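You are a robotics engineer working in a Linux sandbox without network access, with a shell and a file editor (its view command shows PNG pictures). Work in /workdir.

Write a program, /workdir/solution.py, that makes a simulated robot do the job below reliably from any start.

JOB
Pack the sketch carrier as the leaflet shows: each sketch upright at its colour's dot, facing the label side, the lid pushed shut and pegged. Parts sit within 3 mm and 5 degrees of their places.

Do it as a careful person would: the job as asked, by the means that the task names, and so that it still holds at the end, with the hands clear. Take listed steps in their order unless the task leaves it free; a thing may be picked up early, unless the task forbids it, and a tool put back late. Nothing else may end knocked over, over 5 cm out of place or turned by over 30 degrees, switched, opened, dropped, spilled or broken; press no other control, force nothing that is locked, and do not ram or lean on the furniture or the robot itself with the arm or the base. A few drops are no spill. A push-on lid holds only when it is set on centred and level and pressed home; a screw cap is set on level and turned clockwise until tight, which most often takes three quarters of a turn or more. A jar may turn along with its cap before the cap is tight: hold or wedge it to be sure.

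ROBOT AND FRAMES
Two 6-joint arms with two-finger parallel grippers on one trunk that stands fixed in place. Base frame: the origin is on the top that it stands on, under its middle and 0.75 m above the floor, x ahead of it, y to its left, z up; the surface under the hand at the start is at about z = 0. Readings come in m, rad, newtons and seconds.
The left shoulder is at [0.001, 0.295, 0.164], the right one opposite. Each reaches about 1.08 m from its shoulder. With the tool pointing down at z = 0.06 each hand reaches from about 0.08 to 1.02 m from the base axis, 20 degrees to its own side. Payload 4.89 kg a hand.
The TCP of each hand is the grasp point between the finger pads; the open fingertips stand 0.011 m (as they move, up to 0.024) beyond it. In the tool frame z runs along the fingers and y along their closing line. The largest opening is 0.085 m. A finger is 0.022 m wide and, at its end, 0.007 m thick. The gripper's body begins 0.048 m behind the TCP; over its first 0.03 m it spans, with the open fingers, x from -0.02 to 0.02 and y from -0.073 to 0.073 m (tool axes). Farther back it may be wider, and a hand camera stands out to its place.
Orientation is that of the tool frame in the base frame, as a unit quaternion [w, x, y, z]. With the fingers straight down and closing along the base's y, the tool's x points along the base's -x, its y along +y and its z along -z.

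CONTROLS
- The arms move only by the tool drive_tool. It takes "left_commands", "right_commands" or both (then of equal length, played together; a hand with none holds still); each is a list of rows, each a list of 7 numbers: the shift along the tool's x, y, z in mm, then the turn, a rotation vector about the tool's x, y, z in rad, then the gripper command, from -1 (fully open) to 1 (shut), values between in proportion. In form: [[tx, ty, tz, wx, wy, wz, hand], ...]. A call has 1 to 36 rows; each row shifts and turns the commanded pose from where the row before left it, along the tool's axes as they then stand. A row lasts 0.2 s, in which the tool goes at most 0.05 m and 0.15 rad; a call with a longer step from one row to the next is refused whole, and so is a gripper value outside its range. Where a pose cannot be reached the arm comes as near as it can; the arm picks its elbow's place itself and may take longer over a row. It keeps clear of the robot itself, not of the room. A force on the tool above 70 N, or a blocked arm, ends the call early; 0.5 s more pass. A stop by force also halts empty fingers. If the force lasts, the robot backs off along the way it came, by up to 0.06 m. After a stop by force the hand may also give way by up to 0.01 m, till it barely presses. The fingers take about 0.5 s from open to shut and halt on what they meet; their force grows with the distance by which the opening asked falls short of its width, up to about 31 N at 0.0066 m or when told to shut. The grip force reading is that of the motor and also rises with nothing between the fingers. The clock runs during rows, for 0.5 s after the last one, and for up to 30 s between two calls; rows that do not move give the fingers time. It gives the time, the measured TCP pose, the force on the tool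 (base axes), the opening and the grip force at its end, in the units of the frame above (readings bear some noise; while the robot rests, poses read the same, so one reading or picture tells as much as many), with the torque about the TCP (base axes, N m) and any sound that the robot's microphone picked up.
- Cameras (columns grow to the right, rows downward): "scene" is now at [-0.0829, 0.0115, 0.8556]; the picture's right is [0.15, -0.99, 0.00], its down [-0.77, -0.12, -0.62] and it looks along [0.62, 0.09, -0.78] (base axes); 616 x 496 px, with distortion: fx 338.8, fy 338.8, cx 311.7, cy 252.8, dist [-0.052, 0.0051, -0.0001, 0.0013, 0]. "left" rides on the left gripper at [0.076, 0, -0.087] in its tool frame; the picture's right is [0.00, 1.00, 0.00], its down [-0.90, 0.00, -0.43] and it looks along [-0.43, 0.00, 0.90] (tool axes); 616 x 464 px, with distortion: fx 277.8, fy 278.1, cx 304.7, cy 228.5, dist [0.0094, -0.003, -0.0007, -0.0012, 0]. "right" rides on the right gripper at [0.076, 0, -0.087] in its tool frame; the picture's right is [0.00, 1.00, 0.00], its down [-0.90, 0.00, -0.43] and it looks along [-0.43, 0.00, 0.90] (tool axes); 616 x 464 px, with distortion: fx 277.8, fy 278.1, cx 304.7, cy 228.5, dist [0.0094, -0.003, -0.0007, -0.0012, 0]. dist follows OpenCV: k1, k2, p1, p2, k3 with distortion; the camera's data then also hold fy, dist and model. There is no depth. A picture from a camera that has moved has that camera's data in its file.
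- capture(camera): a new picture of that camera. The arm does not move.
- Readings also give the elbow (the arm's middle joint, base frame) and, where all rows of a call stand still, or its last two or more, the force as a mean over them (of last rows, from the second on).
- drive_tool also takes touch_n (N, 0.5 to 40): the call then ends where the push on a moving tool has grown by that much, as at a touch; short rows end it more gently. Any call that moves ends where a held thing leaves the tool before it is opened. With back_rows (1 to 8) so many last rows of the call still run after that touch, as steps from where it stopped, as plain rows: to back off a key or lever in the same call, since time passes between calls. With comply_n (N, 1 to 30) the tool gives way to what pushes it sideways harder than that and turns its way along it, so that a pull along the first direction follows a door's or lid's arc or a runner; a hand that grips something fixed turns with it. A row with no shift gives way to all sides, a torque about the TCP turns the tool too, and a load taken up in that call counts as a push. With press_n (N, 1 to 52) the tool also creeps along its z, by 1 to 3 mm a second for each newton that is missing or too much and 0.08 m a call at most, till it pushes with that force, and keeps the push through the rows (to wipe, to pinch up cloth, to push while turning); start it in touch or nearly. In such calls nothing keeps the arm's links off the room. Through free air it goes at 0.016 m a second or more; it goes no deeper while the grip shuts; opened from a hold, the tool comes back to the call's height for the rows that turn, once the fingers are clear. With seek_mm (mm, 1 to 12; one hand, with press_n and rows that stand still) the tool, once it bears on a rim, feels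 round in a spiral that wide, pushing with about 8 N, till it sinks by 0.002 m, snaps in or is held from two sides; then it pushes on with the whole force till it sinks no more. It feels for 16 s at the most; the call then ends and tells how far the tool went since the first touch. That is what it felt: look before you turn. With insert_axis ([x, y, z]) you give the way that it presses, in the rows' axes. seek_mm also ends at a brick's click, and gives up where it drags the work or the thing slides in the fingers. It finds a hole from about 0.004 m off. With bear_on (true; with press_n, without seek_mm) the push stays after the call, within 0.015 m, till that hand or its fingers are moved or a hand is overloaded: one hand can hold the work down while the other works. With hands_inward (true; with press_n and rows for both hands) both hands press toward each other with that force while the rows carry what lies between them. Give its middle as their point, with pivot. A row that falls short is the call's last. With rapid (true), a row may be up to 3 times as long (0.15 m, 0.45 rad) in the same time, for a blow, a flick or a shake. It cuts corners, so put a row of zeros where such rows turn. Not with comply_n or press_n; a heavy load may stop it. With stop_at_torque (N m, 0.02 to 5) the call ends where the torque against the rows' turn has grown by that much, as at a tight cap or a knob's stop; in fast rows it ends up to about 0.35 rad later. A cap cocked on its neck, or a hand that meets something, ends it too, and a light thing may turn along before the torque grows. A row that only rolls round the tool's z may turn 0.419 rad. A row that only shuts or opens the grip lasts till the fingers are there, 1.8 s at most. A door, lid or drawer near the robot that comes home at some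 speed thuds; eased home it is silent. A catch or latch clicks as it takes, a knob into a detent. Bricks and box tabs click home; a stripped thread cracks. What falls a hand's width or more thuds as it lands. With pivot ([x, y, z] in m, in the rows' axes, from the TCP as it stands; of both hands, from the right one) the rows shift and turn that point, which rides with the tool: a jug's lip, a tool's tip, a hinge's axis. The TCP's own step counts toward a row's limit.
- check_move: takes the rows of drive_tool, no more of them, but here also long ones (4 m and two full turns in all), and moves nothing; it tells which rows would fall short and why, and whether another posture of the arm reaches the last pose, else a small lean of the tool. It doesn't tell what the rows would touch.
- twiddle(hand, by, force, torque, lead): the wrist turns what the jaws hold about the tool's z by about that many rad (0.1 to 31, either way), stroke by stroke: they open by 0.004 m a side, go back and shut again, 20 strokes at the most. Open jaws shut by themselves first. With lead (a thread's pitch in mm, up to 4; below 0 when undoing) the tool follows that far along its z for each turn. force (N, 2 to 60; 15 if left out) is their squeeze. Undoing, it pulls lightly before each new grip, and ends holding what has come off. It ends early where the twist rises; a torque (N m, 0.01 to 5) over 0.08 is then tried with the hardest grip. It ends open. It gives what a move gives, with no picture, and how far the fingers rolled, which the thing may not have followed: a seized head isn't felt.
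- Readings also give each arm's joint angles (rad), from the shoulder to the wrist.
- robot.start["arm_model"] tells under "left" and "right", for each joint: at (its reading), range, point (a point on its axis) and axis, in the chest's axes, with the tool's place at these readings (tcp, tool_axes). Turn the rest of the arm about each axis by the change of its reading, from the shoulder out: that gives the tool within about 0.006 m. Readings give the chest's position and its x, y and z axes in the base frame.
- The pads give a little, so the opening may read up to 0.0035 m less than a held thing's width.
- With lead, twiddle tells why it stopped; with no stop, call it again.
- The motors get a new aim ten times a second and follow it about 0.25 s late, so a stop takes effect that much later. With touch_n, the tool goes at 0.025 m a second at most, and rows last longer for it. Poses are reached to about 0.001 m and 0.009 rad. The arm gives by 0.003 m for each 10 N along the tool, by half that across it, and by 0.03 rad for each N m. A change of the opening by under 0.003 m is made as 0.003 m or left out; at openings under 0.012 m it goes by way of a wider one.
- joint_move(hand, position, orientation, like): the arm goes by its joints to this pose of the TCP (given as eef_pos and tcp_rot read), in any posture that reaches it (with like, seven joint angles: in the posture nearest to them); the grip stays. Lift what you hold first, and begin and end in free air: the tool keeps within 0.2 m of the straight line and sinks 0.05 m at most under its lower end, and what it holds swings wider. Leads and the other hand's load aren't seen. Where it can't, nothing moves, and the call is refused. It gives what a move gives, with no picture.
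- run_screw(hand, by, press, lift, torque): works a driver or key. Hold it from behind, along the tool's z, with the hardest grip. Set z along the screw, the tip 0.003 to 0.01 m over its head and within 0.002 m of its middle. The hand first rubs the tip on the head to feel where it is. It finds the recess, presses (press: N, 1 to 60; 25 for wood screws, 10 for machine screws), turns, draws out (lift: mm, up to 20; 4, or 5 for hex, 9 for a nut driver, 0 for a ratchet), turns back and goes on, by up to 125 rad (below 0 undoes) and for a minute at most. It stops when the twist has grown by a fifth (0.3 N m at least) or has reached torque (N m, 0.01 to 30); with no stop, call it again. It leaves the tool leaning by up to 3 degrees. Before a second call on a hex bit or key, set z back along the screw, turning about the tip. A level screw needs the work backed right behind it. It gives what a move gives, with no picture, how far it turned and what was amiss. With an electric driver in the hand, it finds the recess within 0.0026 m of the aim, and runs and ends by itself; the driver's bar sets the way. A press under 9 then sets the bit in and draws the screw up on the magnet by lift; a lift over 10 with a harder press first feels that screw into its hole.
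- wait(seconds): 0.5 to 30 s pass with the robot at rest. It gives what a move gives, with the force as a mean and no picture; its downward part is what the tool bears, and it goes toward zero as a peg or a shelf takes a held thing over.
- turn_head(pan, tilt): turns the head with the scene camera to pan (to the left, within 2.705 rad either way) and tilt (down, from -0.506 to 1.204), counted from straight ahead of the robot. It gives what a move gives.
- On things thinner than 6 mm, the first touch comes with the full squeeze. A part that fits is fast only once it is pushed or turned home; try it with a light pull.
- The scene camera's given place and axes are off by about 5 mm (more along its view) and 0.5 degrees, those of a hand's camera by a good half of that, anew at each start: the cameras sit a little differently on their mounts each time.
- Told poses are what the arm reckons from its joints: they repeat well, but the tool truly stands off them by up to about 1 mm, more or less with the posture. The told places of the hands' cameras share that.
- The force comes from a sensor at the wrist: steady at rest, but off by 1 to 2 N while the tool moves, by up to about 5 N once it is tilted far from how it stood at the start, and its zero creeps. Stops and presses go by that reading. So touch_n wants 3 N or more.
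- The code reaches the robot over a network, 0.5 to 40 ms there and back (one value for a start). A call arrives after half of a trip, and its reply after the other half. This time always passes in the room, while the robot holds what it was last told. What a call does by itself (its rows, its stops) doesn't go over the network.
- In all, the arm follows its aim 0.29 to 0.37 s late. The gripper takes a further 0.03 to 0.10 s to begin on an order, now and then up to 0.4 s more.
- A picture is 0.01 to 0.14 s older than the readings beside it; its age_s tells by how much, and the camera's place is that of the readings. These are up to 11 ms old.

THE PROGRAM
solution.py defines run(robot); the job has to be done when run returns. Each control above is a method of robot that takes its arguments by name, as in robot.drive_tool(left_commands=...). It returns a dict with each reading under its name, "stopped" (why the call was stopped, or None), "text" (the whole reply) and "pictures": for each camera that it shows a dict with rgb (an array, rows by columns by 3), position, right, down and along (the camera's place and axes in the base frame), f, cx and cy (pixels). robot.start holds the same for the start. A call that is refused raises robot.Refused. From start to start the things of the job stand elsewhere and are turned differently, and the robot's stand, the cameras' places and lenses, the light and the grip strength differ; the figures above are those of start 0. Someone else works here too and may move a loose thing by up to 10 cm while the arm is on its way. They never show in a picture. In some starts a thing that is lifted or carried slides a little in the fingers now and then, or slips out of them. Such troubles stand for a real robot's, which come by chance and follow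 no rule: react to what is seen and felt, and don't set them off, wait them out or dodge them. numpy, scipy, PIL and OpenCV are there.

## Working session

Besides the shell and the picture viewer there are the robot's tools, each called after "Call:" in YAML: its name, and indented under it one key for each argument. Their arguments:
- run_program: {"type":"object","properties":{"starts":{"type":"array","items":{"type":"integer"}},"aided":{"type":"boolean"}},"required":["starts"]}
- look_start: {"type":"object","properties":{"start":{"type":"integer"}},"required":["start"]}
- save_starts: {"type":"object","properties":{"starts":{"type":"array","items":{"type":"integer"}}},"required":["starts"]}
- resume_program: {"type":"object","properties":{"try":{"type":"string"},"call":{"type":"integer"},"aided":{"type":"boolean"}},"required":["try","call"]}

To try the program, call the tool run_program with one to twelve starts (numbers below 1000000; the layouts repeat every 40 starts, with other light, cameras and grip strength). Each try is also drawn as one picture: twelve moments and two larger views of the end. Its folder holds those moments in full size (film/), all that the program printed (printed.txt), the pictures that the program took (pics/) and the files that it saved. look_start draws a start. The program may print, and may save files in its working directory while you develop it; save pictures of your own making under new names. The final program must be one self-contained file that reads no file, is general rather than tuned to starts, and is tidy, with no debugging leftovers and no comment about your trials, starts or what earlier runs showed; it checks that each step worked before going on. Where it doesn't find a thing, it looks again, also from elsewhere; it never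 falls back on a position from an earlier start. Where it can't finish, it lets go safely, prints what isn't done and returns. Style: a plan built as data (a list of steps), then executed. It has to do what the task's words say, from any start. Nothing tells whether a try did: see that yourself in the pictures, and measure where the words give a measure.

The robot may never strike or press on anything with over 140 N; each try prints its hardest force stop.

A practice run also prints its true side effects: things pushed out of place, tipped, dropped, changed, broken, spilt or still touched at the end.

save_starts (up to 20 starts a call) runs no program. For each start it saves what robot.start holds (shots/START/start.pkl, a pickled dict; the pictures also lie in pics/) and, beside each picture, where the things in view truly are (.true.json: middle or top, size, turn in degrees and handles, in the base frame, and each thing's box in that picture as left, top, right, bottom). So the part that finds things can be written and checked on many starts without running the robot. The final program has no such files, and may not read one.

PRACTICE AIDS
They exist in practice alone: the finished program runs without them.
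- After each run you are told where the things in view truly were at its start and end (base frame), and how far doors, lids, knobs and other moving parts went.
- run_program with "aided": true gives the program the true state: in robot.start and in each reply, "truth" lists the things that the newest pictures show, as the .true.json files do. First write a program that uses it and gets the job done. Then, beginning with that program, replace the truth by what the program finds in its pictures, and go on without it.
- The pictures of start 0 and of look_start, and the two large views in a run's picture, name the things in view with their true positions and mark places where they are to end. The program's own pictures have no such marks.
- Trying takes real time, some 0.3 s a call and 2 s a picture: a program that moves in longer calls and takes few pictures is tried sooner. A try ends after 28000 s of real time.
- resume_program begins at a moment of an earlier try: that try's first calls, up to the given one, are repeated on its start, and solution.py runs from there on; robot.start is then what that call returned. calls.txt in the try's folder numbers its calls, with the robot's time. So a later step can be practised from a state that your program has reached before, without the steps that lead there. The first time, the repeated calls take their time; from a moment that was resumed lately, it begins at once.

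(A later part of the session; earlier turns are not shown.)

```bash
cd /workdir; wc -l src/*.py; cat src/a_head.py src/b_view.py
```

```text
  107 src/a_head.py
  165 src/b_view.py
  106 src/c_carrier.py
  240 src/d_sketch.py
   82 src/e_lid.py
   76 src/f_peg.py
   72 src/g_arm.py
  169 src/h_hand.py
   91 src/i_job.py
   64 src/j_room.py
  123 src/k_sketches.py
  226 src/l_fallen.py
  295 src/m_lidpeg.py
   41 src/n_plan.py
 1857 total
"""Packs six sketches into their carrier, slides the lid shut and pegs it."""
import contextlib
import itertools
from collections import namedtuple

import cv2
import numpy as np
from scipy.optimize import least_squares
from scipy.spatial.transform import Rotation

# Sizes of the parts, in metres. Places on the carrier are in its own frame:
# the origin is under its middle, x points to the label, y to the rail with the dots.
BOARD_Z = 0.011
RIM_Z = 0.120
RAIL_Z = 0.1105
CARRIER_HALF = 0.076
DOT_Y = 0.0665
DOT_RADIUS = 0.0043
SLOT_Y = -0.0065
SEAT_Z = 0.017
HOLE_Y = 0.0655
SKETCH_LENGTH, SKETCH_HEIGHT, SKETCH_THICKNESS = 0.125, 0.090, 0.003
STAND_TOP_Z = 0.031

# A paint is a list of (lowest hue, highest hue, least saturation), hues in degrees.
# slot: place along the carrier; tint: log ratio of the dot's colour to that of the wood.
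Colour = namedtuple("Colour", "slot tint paint")
COLOURS = {
    "pink": Colour(0.050, (0.12, -0.22, 0.41), [(315, 361, 0.22)]),
    "yellow": Colour(0.030, (0.14, 0.21, -0.52), [(39, 72, 0.64), (49, 72, 0.42)]),
    "blue": Colour(0.010, (-1.12, -0.29, 0.58), [(195, 235, 0.26)]),
    "green": Colour(-0.010, (-0.96, -0.12, -0.16), [(88, 165, 0.24)]),
    "orange": Colour(-0.030, (0.12, -0.33, -0.82), [(13, 26, 0.67), (14, 22.5, 0.5)]),
    "purple": Colour(-0.050, (-0.54, -0.71, 0.35), [(245, 312, 0.24)]),
}

UP = np.array([0.0, 0.0, 1.0])
FINGERS_DOWN = np.diag([-1.0, 1.0, -1.0])


# ---------------------------------------------------------------- geometry

def about(axis, degrees):
    return Rotation.from_euler(axis, degrees, degrees=True).as_matrix()


def turned(vector):
    return Rotation.from_rotvec(vector).as_matrix()


def turn_of(matrix):
    return Rotation.from_matrix(matrix).as_rotvec()


def unit(vector):
    return vector / np.linalg.norm(vector, axis=-1, keepdims=True)


def wrapped(degrees):
    return (degrees + 180.0) % 360.0 - 180.0


def heading(vector):
    return np.degrees(np.arctan2(vector[1], vector[0]))


class Pose:
    """A frame: its origin and its axes (columns) in the parent frame."""

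    def __init__(self, origin, axes=np.eye(3)):
        self.origin = np.array(origin, float)
        self.axes = np.array(axes, float)

    def __mul__(self, other):
        return Pose(self.point(other.origin), self.axes @ other.axes)

    def point(self, points):
        return np.asarray(points, float) @ self.axes.T + self.origin

    def inverse(self):
        return Pose(-self.origin @ self.axes, self.axes.T)

    def shifted(self, vector):
        return Pose(self.origin + vector, self.axes)

    def raised(self, height):
        return self.shifted(UP * height)

    def at_height(self, z):
        return self.raised(z - self.origin[2])

    def backed(self, distance):
        return self * Pose(-UP * distance)

    def nudged(self, change):
        """Shifted and turned along and about its own axes."""
        return self * Pose(change[:3], turned(change[3:]))

    @property
    def yaw(self):
        return heading(self.axes[:, 0])


def flat_pose(x, y, yaw, z=0.0):
    return Pose([x, y, z], about("z", yaw))


# ---------------------------------------------------------------- pictures

class View:
    """A picture with its camera; mount corrects the camera's told pose and the arm's told height."""

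    def __init__(self, picture, mount=np.zeros(7)):
        self.rgb = np.asarray(picture["rgb"], np.float32)
        self.softened = cv2.GaussianBlur(self.rgb, (0, 0), 0.7)
        axes = np.array([picture["right"], picture["down"], picture["along"]], float).T
        self.told = Pose(picture["position"], Rotation.from_matrix(axes).as_matrix())
        self.remount(mount)
        self.focal = np.array([picture["f"], picture.get("fy", picture["f"])])
        self.centre = np.array([picture["cx"], picture["cy"]])
        self.dist = np.array(picture.get("dist", np.zeros(5)), float)

    def remount(self, mount):
        self.pose = self.told.nudged(mount[:6]).raised(mount[6])

    def project(self, points):
        local = self.pose.inverse().point(points)
        depth = np.maximum(local[..., 2], 1e-3)
        x, y = np.clip(local[..., 0] / depth, -3, 3), np.clip(local[..., 1] / depth, -3, 3)
        k1, k2, p1, p2, k3 = self.dist
        r = x * x + y * y
        gain = 1 + r * (k1 + r * (k2 + r * k3))
        bent = np.stack([x * gain + 2 * p1 * x * y + p2 * (r + 2 * x * x),
                         y * gain + 2 * p2 * x * y + p1 * (r + 2 * y * y)], -1)
        return bent * self.focal + self.centre

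    def rays(self, pixels):
        bent = (np.asarray(pixels, float).reshape(-1, 1, 2) - self.centre) / self.focal
        straight = cv2.undistortPoints(bent, np.eye(3), self.dist).reshape(-1, 2)
        return unit(np.c_[straight, np.ones(len(straight))]) @ self.pose.axes.T

    def onto(self, pixels, z):
        """Where the pixels' rays meet the level plane at height z."""
        rays = self.rays(pixels)
        reach = (z - self.pose.origin[2]) / np.minimum(rays[:, 2], -1e-3)
        return self.pose.origin + rays * reach[:, None]

    def inside(self, pixels, margin=2):
        size = np.array(self.rgb.shape[1::-1])
        return np.all((pixels >= margin) & (pixels <= size - 1 - margin), -1)

    def sample(self, pixels, image=None):
        """Values at a two-dimensional array of pixel places."""
        return cv2.remap(self.rgb if image is None else image, pixels.astype(np.float32), None, cv2.INTER_LINEAR)

    def patch(self, frame, half_x, half_y, step, image=None):
        """The picture laid onto a frame's x-y plane, and the point that each cell shows."""
        xs, ys = np.arange(-half_x, half_x + step / 2, step), np.arange(-half_y, half_y + step / 2, step)
        grid = np.meshgrid(xs, ys)
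        points = frame.point(np.stack([*grid, np.zeros_like(grid[0])], -1))
        return self.sample(self.project(points), image), points

    def painted(self, paint):
        """Which pixels have one of a paint's colours."""
        hue, saturation, value = cv2.split(cv2.cvtColor(self.softened, cv2.COLOR_RGB2HSV))
        return np.any([(hue >= low) & (hue <= high) & (saturation >= least) for low, high, least in paint], 0) & (value > 35)


def logged(rgb):
    return np.log(np.asarray(rgb, np.float32) + 8)


def ring(inner, outer):
    span = np.arange(-int(outer), int(outer) + 1)
    distance = np.hypot(*np.meshgrid(span, span))
    kernel = ((distance >= inner) & (distance <= outer)).astype(np.float32)
    return kernel / kernel.sum()


def peaks(score, least, count, spacing=5):
    """Rows and columns of the highest local maxima."""
    top = (score >= cv2.dilate(score, np.ones((spacing, spacing)))) & (score > least)
    places = np.argwhere(top)
    return places[np.argsort(-score[top])[:count]]


def blobs(mask, least, bridge=3):
    """The convex outline and the pixel count of each patch of a mask, the largest first."""
    joined = cv2.morphologyEx(mask.astype(np.uint8), cv2.MORPH_CLOSE, np.ones((bridge, bridge)))
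    joined = cv2.morphologyEx(joined, cv2.MORPH_OPEN, np.ones((2, 2)), anchor=(0, 0))
    contours, _ = cv2.findContours(joined, cv2.RETR_EXTERNAL, cv2.CHAIN_APPROX_SIMPLE)
    found = [(cv2.convexHull(contour)[:, 0].astype(np.float32), cv2.contourArea(contour)) for contour in contours]
    return sorted((blob for blob in found if blob[1] >= least), key=lambda blob: -blob[1])


def largest_quad(outline):
    corners = cv2.approxPolyDP(outline, 0.006 * cv2.arcLength(outline, True), True)[:, 0]
    quads = [np.array(quad) for quad in itertools.combinations(corners, 4)]
    return max(quads, key=cv2.contourArea) if quads else None


def rectangle_poses(view, quad, half_x, half_y):
    """The poses in which a rectangle would look like the quad."""
    model = np.array([[-half_x, -half_y, 0], [half_x, -half_y, 0], [half_x, half_y, 0], [-half_x, half_y, 0]])
    rays = view.rays(quad) @ view.pose.axes
    poses = []
    for first in (0, 1):
        seen = np.roll(rays[:, :2] / rays[:, 2:], first, 0)
        _, turns, shifts, _ = cv2.solvePnPGeneric(model, seen, np.eye(3), None, flags=cv2.SOLVEPNP_IPPE)
        for turn, shift in zip(turns, shifts):
            if np.isfinite(turn).all() and np.isfinite(shift).all():
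                pose = view.pose * Pose(shift.ravel(), turned(turn.ravel()))
                poses.append((np.abs(view.project(pose.point(model)) - np.roll(quad, first, 0)).max(), pose))
    return sorted(poses, key=lambda entry: entry[0])


def box_edges(half, eye, spacing, centre=(0, 0, 0)):
    """Points on those edges of a box that show from eye, and the edges' directions; all in its frame."""
    half, eye = np.array(half), eye - centre
    points, directions = [], []
    for along in range(3):
        across = [axis for axis in range(3) if axis != along]
        count = int(2 * half[along] / spacing)
        for signs in itertools.product((-1, 1), repeat=2):
            if count >= 2 and np.any(eye[across] * signs > half[across]):
                edge = np.zeros((count, 3))
                edge[:, across] = half[across] * signs
                edge[:, along] = ((np.arange(count) + 0.5) * 2 / count - 1) * half[along]
                points.append(edge + centre)
                directions.append(np.tile(np.eye(3)[along], (count, 1)))
    return np.concatenate(points), np.concatenate(directions)


def edge_strengths(view, pose, edges, offsets):
    """How sharply the picture changes across each edge point, at offsets (pixels) to either side."""
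    points, directions = edges
    at = view.project(pose.point(points))
    along = unit(view.project(pose.point(points + 0.001 * directions)) - at + 1e-9)
    across = along[:, ::-1] * [1, -1]
    places = at[:, None] + across[:, None] * offsets[:, None]
    change = sum(view.sample(places + (slide * along + 0.7 * across)[:, None])
                 - view.sample(places + (slide * along - 0.7 * across)[:, None]) for slide in (-1.2, 0, 1.2))
    return at, across, np.linalg.norm(change, axis=2) / 3 * view.inside(at, 4)[:, None]


def fit_edges(view, pose, edges_from, freedom, reaches=(4, 2.5, 1.5), faint=12.0):
    """Moves a pose till its model's edges lie on the picture's; also tells what share of them shows.

    freedom is how far the pose may be off along and about its own axes.
    """
    freedom = np.array(freedom, float)
    for reach in reaches:
        edges = edges_from(pose.inverse().point(view.pose.origin))
        offsets = np.arange(-reach - 0.5, reach + 0.6, 0.5)
        at, across, strength = edge_strengths(view, pose, edges, offsets)
        left, middle, right = strength[:, :-2], strength[:, 1:-1], strength[:, 2:]
        ridge = np.minimum(middle / faint, 1 + middle / faint / 20) * (middle >= left) * (middle >= right)
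        best = (np.arange(len(at)), np.argmax(ridge * np.exp(-0.5 * (offsets[1:-1] / reach) ** 2), 1))
        bend = np.minimum(left[best] - 2 * middle[best] + right[best], -1e-6)
        found = offsets[1:-1][best[1]] + np.clip(0.25 * (left[best] - right[best]) / bend, -0.5, 0.5)
        weight = np.minimum(ridge[best], 1) ** 2

        def misses(change):
            moved = view.project(pose.nudged(change * freedom).point(edges[0])) - at
            return np.r_[weight * (np.sum(moved * across, 1) - found), 0.3 * change]

        pose = pose.nudged(least_squares(misses, np.zeros(6), loss="cauchy", f_scale=0.2 * reach, max_nfev=12).x * freedom)
    strength = edge_strengths(view, pose, edges, np.array([-1.5, 0, 1.5]))[2]
    sharp = strength[:, 1] - np.minimum(strength[:, 0], strength[:, 2])
    return pose, np.mean(np.clip(2 * sharp / faint, 0, 1) * (strength[:, 1] >= 0.8 * strength.max(1)))
```

```bash
cd /workdir; cat src/g_arm.py src/h_hand.py src/i_job.py src/j_room.py
```

```text
# ---------------------------------------------------------------- the arms

class Trouble(Exception):
    """A step has gone wrong; another go at it may put that right."""


class Unseen(Trouble):
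    """A thing isn't where it was looked for."""


def pointing(yaw, tilt=0.0):
    """Fingers down with the camera looking toward yaw, and the wrist leaning that way by tilt."""
    return about("z", yaw) @ about("y", tilt) @ FINGERS_DOWN


def ways(start, goal, step):
    """The rows' poses for a straight move: turning the short way round, then the long way."""
    turn = turn_of(start.axes.T @ goal.axes)
    angle, shift = np.linalg.norm(turn), goal.origin - start.origin
    for share in [1] if angle < 0.3 else [1, 1 - 2 * np.pi / angle]:
        count = max(1, int(np.ceil(max(np.linalg.norm(shift) / step, abs(share) * angle / min(0.13, 6 * step)))))
        yield [Pose(start.origin + shift * part, start.axes @ turned(turn * share * part)) for part in np.arange(1, count + 1) / count]


class Arm:
    """An arm's kinematics, to tell beforehand whether it can follow a way."""

    def __init__(self, reply, side):
        model = reply["arm_model"][side]
        chest = Pose(reply["chest position"], np.array(reply["chest axes"]).T)
        self.used = np.array([low < high for low, high in model["range"]])
        self.rest = np.array(model["at"])[self.used]
        self.limits = np.array(model["range"])[self.used]
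        self.points = chest.point(model["point"])[self.used]
        self.axes = unit(np.array(model["axis"])[self.used] @ chest.axes.T)
        self.tool = chest * Pose(model["tcp"], Rotation.from_matrix(np.array(model["tool_axes"]).T).as_matrix())

    def posture(self, joints):
        """The tool's pose, and a point on and the direction of each joint's axis."""
        carried, points, axes = Pose(np.zeros(3)), [], []
        for point, axis, turn in zip(self.points, self.axes, turned(self.axes * (joints - self.rest)[:, None])):
            points.append(carried.point(point))
            axes.append(carried.axes @ axis)
            carried = carried * Pose(point - turn @ point, turn)
        return carried * self.tool, np.array(points), np.array(axes)

    def solve(self, pose, joints):
        """The joint angles for a pose near the given ones, or None."""
        for _ in range(10):
            tool, points, axes = self.posture(joints)
            miss = np.r_[pose.origin - tool.origin, turn_of(pose.axes @ tool.axes.T)]
            if np.abs(miss).max() < 0.001:
                within = (joints > self.limits[:, 0] + 0.04) & (joints < self.limits[:, 1] - 0.04)
                return joints if within.all() else None
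            slopes = np.c_[np.cross(axes, tool.origin - points), axes].T
            joints = joints + slopes.T @ np.linalg.solve(slopes @ slopes.T + 1e-5 * np.eye(6), miss)
        return None

    def route(self, start, joints, goals, step):
        """The poses, row by row, from start through the goals, each turn taken the way round that the wrist allows."""
        path = []
        for goal in goals:
            for leg in ways(path[-1] if path else start, goal, step):
                end = joints
                for pose in leg:
                    end = None if end is None else self.solve(pose, end)
                if end is not None:
                    break
            else:
                return None
            path, joints = path + leg, end
        return path


class Hand:
    """Moves one hand and reads its sensors."""

    TRAVEL_Z = 0.24

    def __init__(self, robot, side):
        self.robot, self.side, self.reply = robot, side, robot.start
        self.arm = Arm(robot.start, side)
        self.outward = 1 if side == "left" else -1
        self.rest = Pose([0.36, 0.34 * self.outward, 0.38], pointing(-90))
        self.mount = np.zeros(7)
        self.aim = self.pose
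        self.camera = self.pose.inverse() * View(robot.start["pictures"][side]).told
        self.opening = 0.085
        self.picked_at = None
        self.travel_z = self.TRAVEL_Z
        self.first_joints = self.read("joint angles")

    def read(self, name):
        return np.array(self.reply[f"{self.side}_{name}"])

    @property
    def pose(self):
        return Pose(self.read("eef_pos"), Rotation.from_quat(np.roll(self.read("tcp_rot"), -1)).as_matrix()).raised(self.mount[6])

    @property
    def gap(self):
        return float(self.read("finger_gap"))

    def remount(self, mount):
        self.aim, self.mount = self.aim.raised(mount[6] - self.mount[6]), mount

    def route(self, goals, step=0.045):
        return self.arm.route(self.aim, self.read("joint angles")[self.arm.used], goals, step)

    def rows(self, path):
        steps = [a.inverse() * b for a, b in zip([self.aim, *path], path)]
        return np.array([[*(1000 * row.origin), *turn_of(row.axes), 1 - 2 * self.opening / 0.085] for row in steps])

    def can_follow(self, *goals):
        """Whether the joints allow a way through the goals on which the robot keeps clear of itself."""
        path = self.route(goals)
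        if path is None:
            return False
        rows = self.rows(path[::-1][::1 + len(path) // 36][::-1])
        return "fall short" not in self.robot.check_move(**{f"{self.side}_commands": rows.tolist()})["text"]

    def move(self, *goals, step=0.045, opening=None, still=0, touch=None):
        """Goes straight through the goals, step by step; tells whether a touch of that many newtons ended it."""
        path = self.route(goals, step)
        if path is None:
            raise Trouble(f"the {self.side} hand cannot reach there")
        self.opening = self.opening if opening is None else opening
        end = path[-1] if path else self.aim
        rows = self.rows(path + [end] * still)
        guard = {} if touch is None else {"touch_n": touch}
        for first in range(0, len(rows), 36):
            self.reply = self.robot.drive_tool(**{f"{self.side}_commands": rows[first:first + 36].tolist()}, **guard)
            if self.reply["stopped"]:
                return self.stopped(self.reply["stopped"])
        return self.arrived(end, touch is None and np.linalg.norm(rows[:, :3], axis=1).sum() > 15)

    def stopped(self, reason):
        self.aim = self.pose
        if "left the tool" in reason:
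            raise Trouble(f"it slipped out of the {self.side} hand")
        if "as much as was asked" not in reason:
            raise Trouble(reason)
        return True

    def arrived(self, goal, freely):
        """Keeps track of the commanded pose, which the robot doesn't tell, and which free moves reveal."""
        miss = goal.inverse() * self.pose
        if np.linalg.norm(miss.origin) > 0.012 or np.linalg.norm(turn_of(miss.axes)) > 0.1:
            self.aim = self.pose
            raise Trouble(f"the {self.side} hand fell short")
        self.aim = goal.nudged(np.r_[0.5 * miss.origin, 0.3 * turn_of(miss.axes)]) if freely else goal
        return False

    def way_to(self, goal, *beyond):
        """The corners of a way to the goal that passes above everything on the board and can go on from there; or None."""
        start, end = (pose.at_height(max(pose.origin[2], self.travel_z)) for pose in (self.aim, goal))
        level = max(start.origin[2], end.origin[2])
        leaning_out = [Pose(pose.origin, about("x", -25 * self.outward) @ pose.axes) for pose in (start, end)]
        ways_over = [[start.at_height(level), end.at_height(level), goal], [start, end, goal], [start, self.rest, end, goal], [*leaning_out, goal]]
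        if np.linalg.norm((goal.origin - self.aim.origin)[:2]) < 0.02 and np.linalg.norm(turn_of(goal.axes.T @ self.aim.axes)) < 0.2:
            ways_over = [[goal]]
        return next((way for way in ways_over if self.can_follow(*way, *beyond)), None)

    def reaches(self, *goals):
        return self.way_to(*goals) is not None

    def travel(self, goal, *beyond, **options):
        way = self.way_to(goal, *beyond)
        if way is None:
            raise Trouble(f"the {self.side} hand cannot reach there")
        self.move(*way, **options)

    def park(self):
        if np.linalg.norm(self.aim.origin - self.rest.origin) < 0.01:
            return
        if self.reaches(self.rest):
            return self.travel(self.rest)
        self.move(self.aim.at_height(max(self.aim.origin[2], self.TRAVEL_Z)))
        self.reply = self.robot.joint_move(hand=self.side, position=self.rest.origin.tolist(), like=self.first_joints.tolist(),
                                           orientation=np.roll(Rotation.from_matrix(self.rest.axes).as_quat(), 1).tolist())
        self.aim = self.pose

    def vantage(self, point, yaw, distance, tilt=0.0, above=0.0):
        """The pose from which the camera has the point in its middle, or above that by a share of the distance."""
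        axes = pointing(yaw, tilt)
        return Pose(point - axes @ self.camera.point([0, -above * distance, distance]), axes)

    def facing(self, point, toward, distance):
        """A pose from which the camera, standing toward that side of the point, sees it clear of the fingers; or None."""
        toward = unit(np.array(toward, float))
        yaw, tilt = heading(toward) if toward[2] < 0.999 else 90, np.degrees(np.arccos(toward[2]))
        poses = [self.vantage(point, yaw + turn, distance, sign * tilt, 0.38) for turn, sign in ((180, -1), (0, 1))]
        return next((pose for pose in poses if self.reaches(pose)), None)

    def look(self):
        return View(self.robot.capture(camera=self.side)["pictures"][self.side], self.mount)

    def look_from(self, pose, *beyond, **options):
        self.travel(pose, *beyond, still=2, **options)
        return self.look()

    def reach_for(self, grasp):
        """Brings the open fingers down round a thing, gently over the last stretch; gives the pose that this began at."""
        approach = grasp.backed(0.025)
        self.move(approach)
        if self.move(grasp, step=0.005, touch=6) and np.linalg.norm(self.pose.origin - grasp.origin) > 0.004:
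            self.move(approach, step=0.01)
            raise Trouble("the fingers met something on their way in")
        return approach

    def take(self, grasp, width):
        """Shuts the fingers on a thing of that width."""
        approach, opening = self.reach_for(grasp), self.opening
        self.move(opening=0.0, still=4)
        if abs(self.gap - width) > 0.0022:
            self.move(opening=opening, still=3)
            self.move(approach, step=0.01)
            raise Trouble("the fingers missed it")

    def lift(self, travel_z=TRAVEL_Z):
        self.picked_at, self.travel_z = self.aim, travel_z
        self.move(self.aim.at_height(max(travel_z, self.aim.origin[2] + 0.13)), step=0.025)

    def check_grip(self):
        if self.gap < 0.0008:
            raise Trouble(f"it slipped out of the {self.side} hand")

    def release(self, opening, rise, aside=0.0):
        """Opens only as far as asked, giving way a little to one side, and draws the fingers straight back."""
        self.picked_at, self.travel_z = None, self.TRAVEL_Z
        self.move(self.aim.shifted(aside), opening=opening, still=3)
        self.move(self.aim.backed(rise), step=0.01)

    def clear(self):
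        """Sets down what the hand holds where it took it from, and goes to rest."""
        if self.picked_at is not None and self.gap > 0.0008:
            self.travel(self.picked_at.raised(0.035))
            self.move(self.picked_at.raised(-0.002), step=0.003, touch=4)
        if self.opening == 0:
            self.release(self.gap + 0.01, 0.04)
        self.park()


# ---------------------------------------------------------------- the job

class Job:
    """The hands, and what is known of the things."""

    def __init__(self, robot):
        self.robot = robot
        self.left, self.right = Hand(robot, "left"), Hand(robot, "right")
        self.carrier = self.lid = None
        self.stands, self.faces = {}, {}
        self.begun, self.packed, self.tried = set(), set(), []

    def other(self, hand):
        return self.right if hand is self.left else self.left

    def use(self, hand):
        """Gets the other hand out of this one's way."""
        self.other(hand).park()
        return hand

    def hand_for(self, point):
        return self.left if point[1] > self.carrier.origin[1] else self.right

    def scene(self):
        return View(self.robot.capture(camera="scene")["pictures"]["scene"])

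    def overviews(self):
        """Pictures of the whole work place, each from somewhere else."""
        for hand, x, y in [(self.left, 0.52, 0.05), (self.right, 0.62, -0.12), (self.left, 0.62, 0.25), (self.right, 0.46, -0.25)]:
            yield self.use(hand).look_from(Pose([x, y, 0.42], pointing(0)))

    def see_carrier(self, view):
        """Takes the carrier's pose from a picture; tells whether it showed."""
        dots = find_dots(view, self.carrier.point([0, DOT_Y, 0]), 0.09)
        dots = dots if len(dots) >= 3 else find_dots(view, self.carrier.origin, 0.26)
        carrier = fit_carrier(view, dots)
        self.carrier = carrier or self.carrier
        return carrier is not None

    def watch_carrier(self, hand, place, **options):
        """Looks at the carrier from a place in its frame, again if it has moved, and from beside if need be."""
        for aside in [0, 0, 0.015, -0.015, 0.03]:
            before = self.carrier
            view = hand.look_from(before * place.shifted([aside, 0, abs(aside)]), **options)
            if self.see_carrier(view) and np.linalg.norm(self.carrier.origin - before.origin) < 0.008:
                return view
        raise Trouble("the carrier's dots don't show")

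    def on_carrier(self, point):
        return np.abs(self.carrier.inverse().point(point)[:2]).max() < CARRIER_HALF + 0.005

    def floor_at(self, view, pixel):
        """The height of what shows at a pixel: the carrier's top or the board."""
        return RAIL_Z + 0.003 if self.on_carrier(view.onto(pixel, RAIL_Z)[0]) else BOARD_Z

    def first_go(self, name):
        first = name not in self.begun
        self.begun.add(name)
        return first


def find_carrier(job):
    for view in job.overviews():
        middle = view.onto(view.centre - [0, 60], RAIL_Z)[0]
        job.carrier = fit_carrier(view, find_dots(view, middle, 0.3))
        if job.carrier is not None:
            job.lid = find_lid(view, job.on_carrier)
            return
    raise Trouble("the carrier doesn't show")


def calibrate(job, side):
    """Finds out how a hand's camera sits, from the carrier's dots."""
    hand = job.use(getattr(job, side))
    hand.remount(np.zeros(7))
    job.watch_carrier(hand, Pose([0, 0.04, 0.3], pointing(-90)))
    sightings = []
    for z, yaw, tilt in [(0.3, -90, 0), (0.2, -90, -20), (0.2, -90, 25), (0.2, -90, 0), (0.2, 0, 0)]:
        hand.move(job.carrier * Pose([0, 0.04, z], pointing(yaw, tilt)), still=2)
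        view = hand.look()
        dots = find_dots(view, job.carrier.point([0, DOT_Y, 0]), 0.09)
        sightings += [(view, dots)] * (len(dots) >= 3)
    if len(sightings) < 4:
        raise Trouble("too few of the carrier's dots show")
    mount, carrier, miss = fit_mount(sightings, job.carrier)
    if miss > 0.8:
        raise Trouble("the pictures of the carrier don't agree")
    hand.remount(mount)
    job.carrier = carrier


# ---------------------------------------------------------------- keeping clear of things

def box_points(pose, half, spacing=0.007):
    grid = np.meshgrid(*(np.linspace(-size, size, 2 + int(2 * size / spacing)) for size in half))
    return pose.point(np.stack(grid, -1).reshape(-1, 3))


def carrier_points(job):
    walls = []
    for yaw, top in [(0, RIM_Z), (90, RAIL_Z), (180, RIM_Z), (270, RIM_Z)]:
        wall = job.carrier * flat_pose(0, 0, yaw) * Pose([CARRIER_HALF - 0.003, 0, (top + BOARD_Z) / 2])
        walls.append(box_points(wall, [0.003, CARRIER_HALF, (top - BOARD_Z) / 2]))
    return np.concatenate(walls)


def handle_points(lid):
    return box_points(lid.raised(-HANDLE_HALF[2]), HANDLE_HALF)


def obstacle_points(job, name, near):
    """Points near a place on the carrier, the leaflet, the lid's handle, the stands and all sketches but the named one."""
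    leaflet = Pose(job.carrier.origin + [-0.18, 0.03, 0.135], about("y", -17))
    points = [carrier_points(job), box_points(leaflet, [0, 0.27, 0.14], 0.02)]
    if job.lid is not None and name != "lid":
        points.append(handle_points(job.lid))
    for other, stand in job.stands.items():
        points.append(box_points(stand.at_height(STAND_TOP_Z - 0.005), [0.012, 0.035, 0.005]))
        if other != name:
            points.append(box_points(job.carrier * slot_of(other) if other in job.packed else stand, SKETCH_HALF * [0, 1, 1]))
    points = np.concatenate(points)
    return points[np.linalg.norm(points - near, axis=1) < 0.35]


def finger_reach(opening):
    """How far the fingertips stand beyond the TCP."""
    return 0.024 - 0.013 * (opening / 0.085) ** 2


def gripper_boxes(opening):
    """The middles and half sizes of boxes round the fingers, their links, the body, the wrist and the camera."""
    tip, half = finger_reach(opening), opening / 2
    x, width, length, first, last = np.array([
        (0, 0.011, half + 0.008, tip - 0.03, tip), (0, 0.012, half + 0.018, tip - 0.043, tip - 0.03),
        (0, 0.02, half + 0.032, tip - 0.065, tip - 0.043), (0, 0.02, min(half + 0.042, 0.073), tip - 0.08, tip - 0.065),
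        (0, 0.02, 0.067, -0.095, tip - 0.08), (0, 0.04, 0.043, -0.16, -0.063), (0, 0.06, 0.06, -0.34, -0.16),
        (0.07, 0.026, 0.03, -0.125, -0.075)]).T
    return np.c_[x, 0 * x, (first + last) / 2], np.c_[width, length, (last - first) / 2]


def gripper_points(tool, opening):
    return np.concatenate([box_points(tool * Pose(middle), half, 0.015) for middle, half in zip(*gripper_boxes(opening))])


def clearance(points, tool, opening):
    """How far the gripper would be from the points."""
    local = tool.inverse().point(points)
    return min((np.abs(local - middle) - half).max(1).min(initial=1.0) for middle, half in zip(*gripper_boxes(opening)))


def lowest_gripper_z(tool, opening):
    middles, halves = gripper_boxes(opening)
    return (tool.point(middles)[:, 2] - halves @ np.abs(tool.axes[2])).min()
```

```bash
cd /workdir; cat src/m_lidpeg.py src/n_plan.py
```

```text
# ---------------------------------------------------------------- shutting the lid

LID_GRIP_HEIGHT = 0.005
MOUTH_Y = 0.0715
BACKSTOP = Pose([0, -0.094, 0.085], pointing(-90, 45))


def lid_grips():
    return [Pose(UP * LID_GRIP_HEIGHT, pointing(yaw)) for yaw in (0, 180)]


def lid_at(front, lift=0.0):
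    """The lid in line with its groove and its front edge at that y, in the carrier's frame."""
    return Pose([0, front - LID_FRONT, LID_SHUT.origin[2] + lift])


def lid_spots(job):
    """Rough poses of the lid: where it was seen before, then from ever more pictures."""
    for lid in itertools.chain([job.lid], (find_lid(view, job.on_carrier) for view in job.overviews())):
        if lid is not None and not job.on_carrier(lid.origin):
            yield lid


def locate_lid(job, hand):
    """The lid's pose and the grip for it; the hand ends right above that grip."""
    for lid in lid_spots(job):
        job.use(hand)
        for _ in range(4):
            grips = [grip for grip in lid_grips() if hand.reaches((lid * grip).raised(0.12), lid * grip, job.carrier * lid_at(DOT_Y, 0.1) * grip)]
            if not grips:
                break
            before, lid = lid, find_lid(hand.look_from((lid * grips[0]).raised(0.12), opening=0.04), job.on_carrier)
            if lid is None:
                break
            if np.linalg.norm(lid.origin - before.origin) < 0.008 and abs(wrapped(lid.yaw - before.yaw)) < 10:
                return lid, grips[0]
    raise Trouble("it doesn't show")


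def brace_carrier(job, hand):
    """Sets open fingers behind the carrier, which would slide away from a push."""
    hand.travel(job.carrier * BACKSTOP.shifted([0, -0.02, 0]), opening=0.085)
    hand.move(job.carrier * BACKSTOP, step=0.003, touch=4)


def unbrace_carrier(job, hand):
    hand.move(job.carrier * BACKSTOP.shifted([0, -0.03, 0.01]), step=0.015)
    hand.park()


def enter_groove(job, hand, grip):
    """Feels for the rail with the lid's front edge and slides it a little way in; gives the height found, or None."""
    def tool_at(front, lift):
        return job.carrier * lid_at(front, lift) * grip

    hand.move(tool_at(MOUTH_Y, 0.016), step=0.02)
    if not hand.move(tool_at(MOUTH_Y, -0.006), step=0.0015, touch=3):
        return None
    found = hand.pose.origin[2] - tool_at(MOUTH_Y, 0).origin[2]
    for lift in found + np.array([0.0, 0.0007, -0.0007, 0.0014]):
        hand.move(tool_at(MOUTH_Y, lift), step=0.003, still=1)
        if not hand.move(tool_at(0.04, lift), step=0.003, touch=8):
            return lift
    return None


def lid_in_groove(job, hand):
    """The lid's pose in the carrier's frame, or None if it is not in its groove."""
    for yaw in (0, 20):
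        view = job.watch_carrier(hand, Pose([0, 0.04, 0.23], pointing(yaw)), opening=0.04)
        lid = find_lid_in_groove(view, job.carrier)
        if lid is not None:
            return job.carrier.inverse() * lid
    return None


def in_line(lid):
    return lid is not None and abs(lid.origin[0]) < 0.0016


def is_shut(lid):
    return in_line(lid) and lid.origin[1] - LID_SHUT.origin[1] < 0.002


def take_lid(job, hand):
    lid, grip = locate_lid(job, hand)
    hand.take(lid * grip, 2 * HANDLE_HALF[1])
    hand.lift()
    return grip


def draw_lid_out(job, hand, lid):
    """Takes a lid that lies askew on the carrier and draws it back off the rail."""
    grip = lid_grips()[0]
    hand.take(job.carrier * lid * grip, 2 * HANDLE_HALF[1])
    hand.move(hand.aim.shifted(job.carrier.axes[:, 1] * (lid_at(0.095).origin[1] - lid.origin[1])), step=0.008)
    hand.picked_at = hand.aim.shifted(job.carrier.axes[:, 1] * 0.01).at_height(BOARD_Z + HANDLE_HEIGHT + LID_GRIP_HEIGHT)
    return grip


def slide_lid_in(job, hand, helper, grip):
    """Slides the held lid into its groove, almost to the end."""
    hover = lid_at(0.095, 0.035) * grip
    hand.travel(job.carrier * hover)
    brace_carrier(job, helper)
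    for across in (0, 0.0012, -0.0012):
        view = job.watch_carrier(hand, hover)
        hand.check_grip()
        held = Pose([across, 0, 0]) * held_lid(view, hand.pose * grip.inverse()).inverse() * hand.pose
        lift = enter_groove(job, hand, held)
        if lift is not None:
            hand.picked_at = None
            hand.move(job.carrier * LID_SHUT.shifted([0, 0.008, lift]) * held, step=0.005, touch=14)
            return hand.move(opening=0.04, still=3)
        hand.move(job.carrier * lid_at(0.095, 0.02) * grip, step=0.005)
    raise Trouble("it doesn't go into its groove")


def push_lid_home(job, hand):
    """Pushes the handle with one of the open fingers that stand round it, till the lid stops."""
    toward_rail = job.carrier.axes[:, 1]
    travel = (hand.aim.origin - (job.carrier * LID_SHUT).origin) @ toward_rail + 0.011
    if not hand.move(hand.aim.shifted(-toward_rail * (travel - 0.003)), step=0.005, touch=14):
        hand.move(hand.aim.shifted(-toward_rail * 0.015), step=0.002, touch=12)
    hand.move(hand.aim.shifted(toward_rail * 0.006), hand.aim.shifted(toward_rail * 0.006).raised(0.03), step=0.01)


def shut_lid(job):
    hand, helper = job.left, job.right
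    lid = None if job.first_go("lid") else lid_in_groove(job, job.use(hand))
    if not is_shut(lid):
        if in_line(lid):
            brace_carrier(job, helper)
            hand.reach_for(job.carrier * lid * lid_grips()[0])
        else:
            slide_lid_in(job, hand, helper, take_lid(job, hand) if lid is None else draw_lid_out(job, hand, lid))
        push_lid_home(job, hand)
        unbrace_carrier(job, helper)
        if not is_shut(lid_in_groove(job, hand)):
            raise Trouble("it isn't shut")
    job.lid = job.carrier * LID_SHUT


# ---------------------------------------------------------------- pegging the lid

PEG_DEPTH, PEG_PLAY, PEG_OPENING = 0.0175, 0.010, 0.03
PEG_SEARCH = [(0.13, -0.08, 90, 0.36), (0.13, -0.05, -90, 0.36), (0.1, -0.22, 90, 0.36), (0.0, 0.0, 90, 0.36), (0.13, 0.12, -90, 0.36),
              (-0.08, -0.15, 0, 0.4), (-0.08, 0.18, -45, 0.4), (0.05, -0.4, 90, 0.4), (0.05, 0.33, -90, 0.4), (-0.15, 0.0, 180, 0.36)]


def peg_hand(job, point):
    return job.use(job.hand_for(point - [0, 0.11, 0]))


def peg_spots(job):
    """Rough poses of the peg, from pictures of ever more of the space round the carrier."""
    for x, y, yaw, distance in PEG_SEARCH:
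        point = job.carrier.origin + [x, y, 0.03]
        hand = peg_hand(job, point)
        pose = hand.vantage(point, yaw, distance, above=0.2)
        if hand.reaches(pose):
            yield from (peg for peg, _ in find_peg(hand.look_from(pose, opening=PEG_OPENING), point, 0.2, job.floor_at)[:2])


def sight_peg(job, hand, peg):
    """The peg's pose from two close looks across each other; or None."""
    earlier = []
    for yaw in job.carrier.yaw + np.array([90, 0, 165, -90, 135, 45, -45, -135]):
        pose = hand.vantage(peg.origin, yaw, 0.26)
        line = np.linspace(peg.origin, (pose * hand.camera).origin, 20)
        blocked = peg.origin[2] < RAIL_Z and any(job.on_carrier(point) and point[2] < RIM_Z + 0.02 for point in line)
        if blocked or any(not 70 < abs(wrapped(yaw - before)) < 140 for before, _ in earlier) or not hand.reaches(pose):
            continue
        view = hand.look_from(pose, opening=PEG_OPENING)
        for peg, outline in find_peg(view, peg.origin, 0.14, job.floor_at)[:1]:
            for _, sighting in earlier:
                miss, fitted = fit_any_peg([sighting, (view, outline)], job.floor_at(view, outline.mean(0)))
                if miss < 0.0013:
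                    return fitted
            earlier = [(yaw, (view, outline))]
    return None


def points_away(held):
    """Whether a peg held like this can go into its hole: its pin points away from the hand."""
    return held.axes[2, 2] < -0.6


def peg_holds(job, peg):
    """Upright frames on the peg, and its width along their y: across its head and, if it lies, from end to end."""
    if abs(peg.axes[2, 2]) > 0.9:
        return [(flat_pose(0, 0, job.carrier.yaw + yaw).shifted(peg.origin), 2 * PEG_RADIUS) for yaw in range(-135, 181, 45)]
    ends = [(flat_pose(0, 0, heading(peg.axes[:, 2]) + yaw).shifted(peg.point(-UP * PEG_RADIUS)), PEG_LENGTH) for yaw in (90, -90)]
    return ends + [(Pose(peg.origin, about("z", heading(peg.axes[:, 2]) + yaw) @ about("x", roll)), 2 * PEG_RADIUS)
                   for yaw in (0, 180) for roll in (0, 15, -15)]


def peg_grasps(job, peg):
    """Grasps on the peg that keep the gripper off what it rests on and off the things round it."""
    obstacles, floor = obstacle_points(job, None, peg.origin), peg.point(PEG_SURFACE)[:, 2].min()
    for (frame, width), tilt, shift in itertools.product(peg_holds(job, peg), (0, 12, -12, 24, -24, 45, -45), (0, 0.0035, -0.0035, 0.007, -0.007)):
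        grasp, opening = frame * Pose(np.zeros(3), pointing(0, tilt)) * Pose([shift, 0, -PEG_DEPTH]), width + PEG_PLAY
        short = max(0, *((lowest_gripper_z(grasp, gap) - floor - 0.0007) / grasp.axes[2, 2] for gap in (width, opening)))
        grasp = grasp.backed(short)
        room = min(0.012, *(clearance(obstacles, grasp.backed(back), opening) for back in (0, 0.05, 0.1)))
        if short < 0.004 and room > -0.002:
            held = grasp.inverse() * peg
            awkward = short + 0.5 * abs(shift) + 0.0003 * abs(tilt - 1) + 0.000005 * abs(wrapped(frame.yaw - 90)) + 0.1 * width
            yield Pinch(room + 10 * min(room - 0.003, 0) + 0.021 * points_away(held) - awkward - drawback(job, grasp), grasp, opening, held)


def locate_peg(job):
    """A hand that stands ready to take the peg, and its grasp."""
    for peg in peg_spots(job):
        for _ in range(3):
            hand = peg_hand(job, peg.origin)
            peg = sight_peg(job, hand, peg)
            grasps = [] if peg is None else best_first(peg_grasps(job, peg), 100)
            grasp = next((grasp for grasp in grasps if hand.reaches(grasp.pose.backed(0.1), grasp.pose)), None)
            if grasp is None:
                break
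            if peg_shows(hand.look_from(grasp.pose.backed(0.1), grasp.pose, opening=grasp.opening), peg, 0.004):
                return hand, grasp
    raise Trouble("it doesn't show where it can be taken")


def lay_peg_down(job, hand, grasp):
    """Lays the held peg beside the carrier, with its head toward this hand's side."""
    place = job.carrier.origin + [0.02, 0.14 * hand.outward, BOARD_Z + PEG_RADIUS]
    for yaw in 90 * hand.outward + np.array([0, 20, -20, 40, -40]):
        rolled = [Pose(place, about("z", yaw) @ about("y", 90) @ about("z", roll)) * grasp.held.inverse() for roll in range(0, 360, 3)]
        pose = min(rolled, key=lambda pose: pose.axes[2, 2])
        if clearance(carrier_points(job), pose, grasp.opening) > 0.003 and hand.reaches(pose):
            hand.travel(pose.raised(0.015))
            hand.move(pose.raised(-0.003), step=0.002, touch=3)
            return hand.release(grasp.opening, 0.03)
    raise Trouble("it can't be laid down")


def take_peg(job):
    """Gives the hand that has the peg, and the peg's pose in its frame."""
    for _ in range(3):
        hand, grasp = locate_peg(job)
        job.tried.append(grasp.pose)
        hand.take(grasp.pose, grasp.opening - PEG_PLAY)
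        hand.lift()
        if points_away(grasp.held):
            return hand, grasp.held
        lay_peg_down(job, hand, grasp)
    raise Trouble("it can't be turned upright")


def peg_seat(job, hand, held):
    """A pose of the hand in which the held peg is home and the gripper is clear of the carrier."""
    obstacles = np.r_[carrier_points(job), handle_points(job.carrier * LID_SHUT)]
    tilt = np.degrees(np.arctan2(held.axes[0, 2], -held.axes[2, 2]))
    turns = [pointing(yaw, tilt) for yaw in (90, -90, 0, 45, -45, 135, -135, 180)]
    seats = [job.carrier * Pose(PEG_HOME.origin - axes @ held.origin, axes) for axes in turns]
    for seat in sorted(seats, key=lambda seat: round(drawback(job, seat), 3)):
        if clearance(obstacles, seat.raised(0.01), PEG_OPENING) > 0.003 and hand.reaches(seat.raised(0.05), seat):
            return seat
    raise Trouble("the hand cannot bring it to its hole")


def insert_peg(job, hand, held):
    """Lowers the peg till it goes into the hole."""
    job.watch_carrier(hand, Pose([0, 0.075, 0.215], pointing(90)))
    seat = peg_seat(job, hand, held)
    hand.travel(seat.raised(0.05), seat)
    tries = [radius * np.array([np.sin(angle), -np.cos(angle), 0]) for radius, count in [(0, 1), (0.0017, 6), (0.0033, 10)]
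             for angle in np.linspace(0, 2 * np.pi, count, endpoint=False)]
    for offset in tries:
        hand.check_grip()
        goal = seat.shifted(offset)
        hand.move(goal.raised(0.03), step=0.015, still=1)
        hand.move(goal.raised(-0.003), step=0.002, touch=9)
        if hand.pose.origin[2] < goal.origin[2] + 0.0125:
            return hand.release(PEG_OPENING, 0.03)
        hand.move(goal.raised(0.03), step=0.01)
    raise Trouble("it doesn't go into its hole")


def peg_is_home(job, hand):
    view = job.watch_carrier(hand, Pose([0, 0.06, 0.21], pointing(90)))
    return peg_shows(view, job.carrier * PEG_HOME, 0.002)


def peg_lid(job):
    if job.first_go("peg") or not peg_is_home(job, job.use(job.right)):
        hand, held = take_peg(job)
        insert_peg(job, hand, held)
        if not peg_is_home(job, hand):
            raise Trouble("it isn't in its hole")


# ---------------------------------------------------------------- the plan

def clear_hands(job):
    for hand in sorted((job.left, job.right), key=lambda hand: hand.picked_at is not None):
        hand.clear()


Step = namedtuple("Step", "what action arguments")
PLAN = [
    Step("find the carrier", find_carrier, ()),
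    *(Step(f"calibrate the {side} camera", calibrate, (side,)) for side in ("left", "right")),
    *(Step(f"pack the {name} sketch", pack_sketch, (name,)) for name in COLOURS),
    Step("slide the lid shut", shut_lid, ()),
    Step("peg the lid", peg_lid, ()),
    Step("take the hands away", clear_hands, ()),
]
GOES = 6


def carry_out(job, step):
    """Tries a step till it works; after a go that didn't, the hands are emptied and taken away."""
    for _ in range(GOES):
        try:
            step.action(job, *step.arguments)
            return True
        except (Trouble, job.robot.Refused) as trouble:
            print(f"{step.what}: {trouble}")
        with contextlib.suppress(Trouble, job.robot.Refused):
            clear_hands(job)
    return False


def run(robot):
    job = Job(robot)
    for number, step in enumerate(PLAN):
        if not carry_out(job, step):
            print("Not done: " + "; ".join(left.what for left in PLAN[number:]))
            return
    print("The carrier is packed, shut and pegged.")
```

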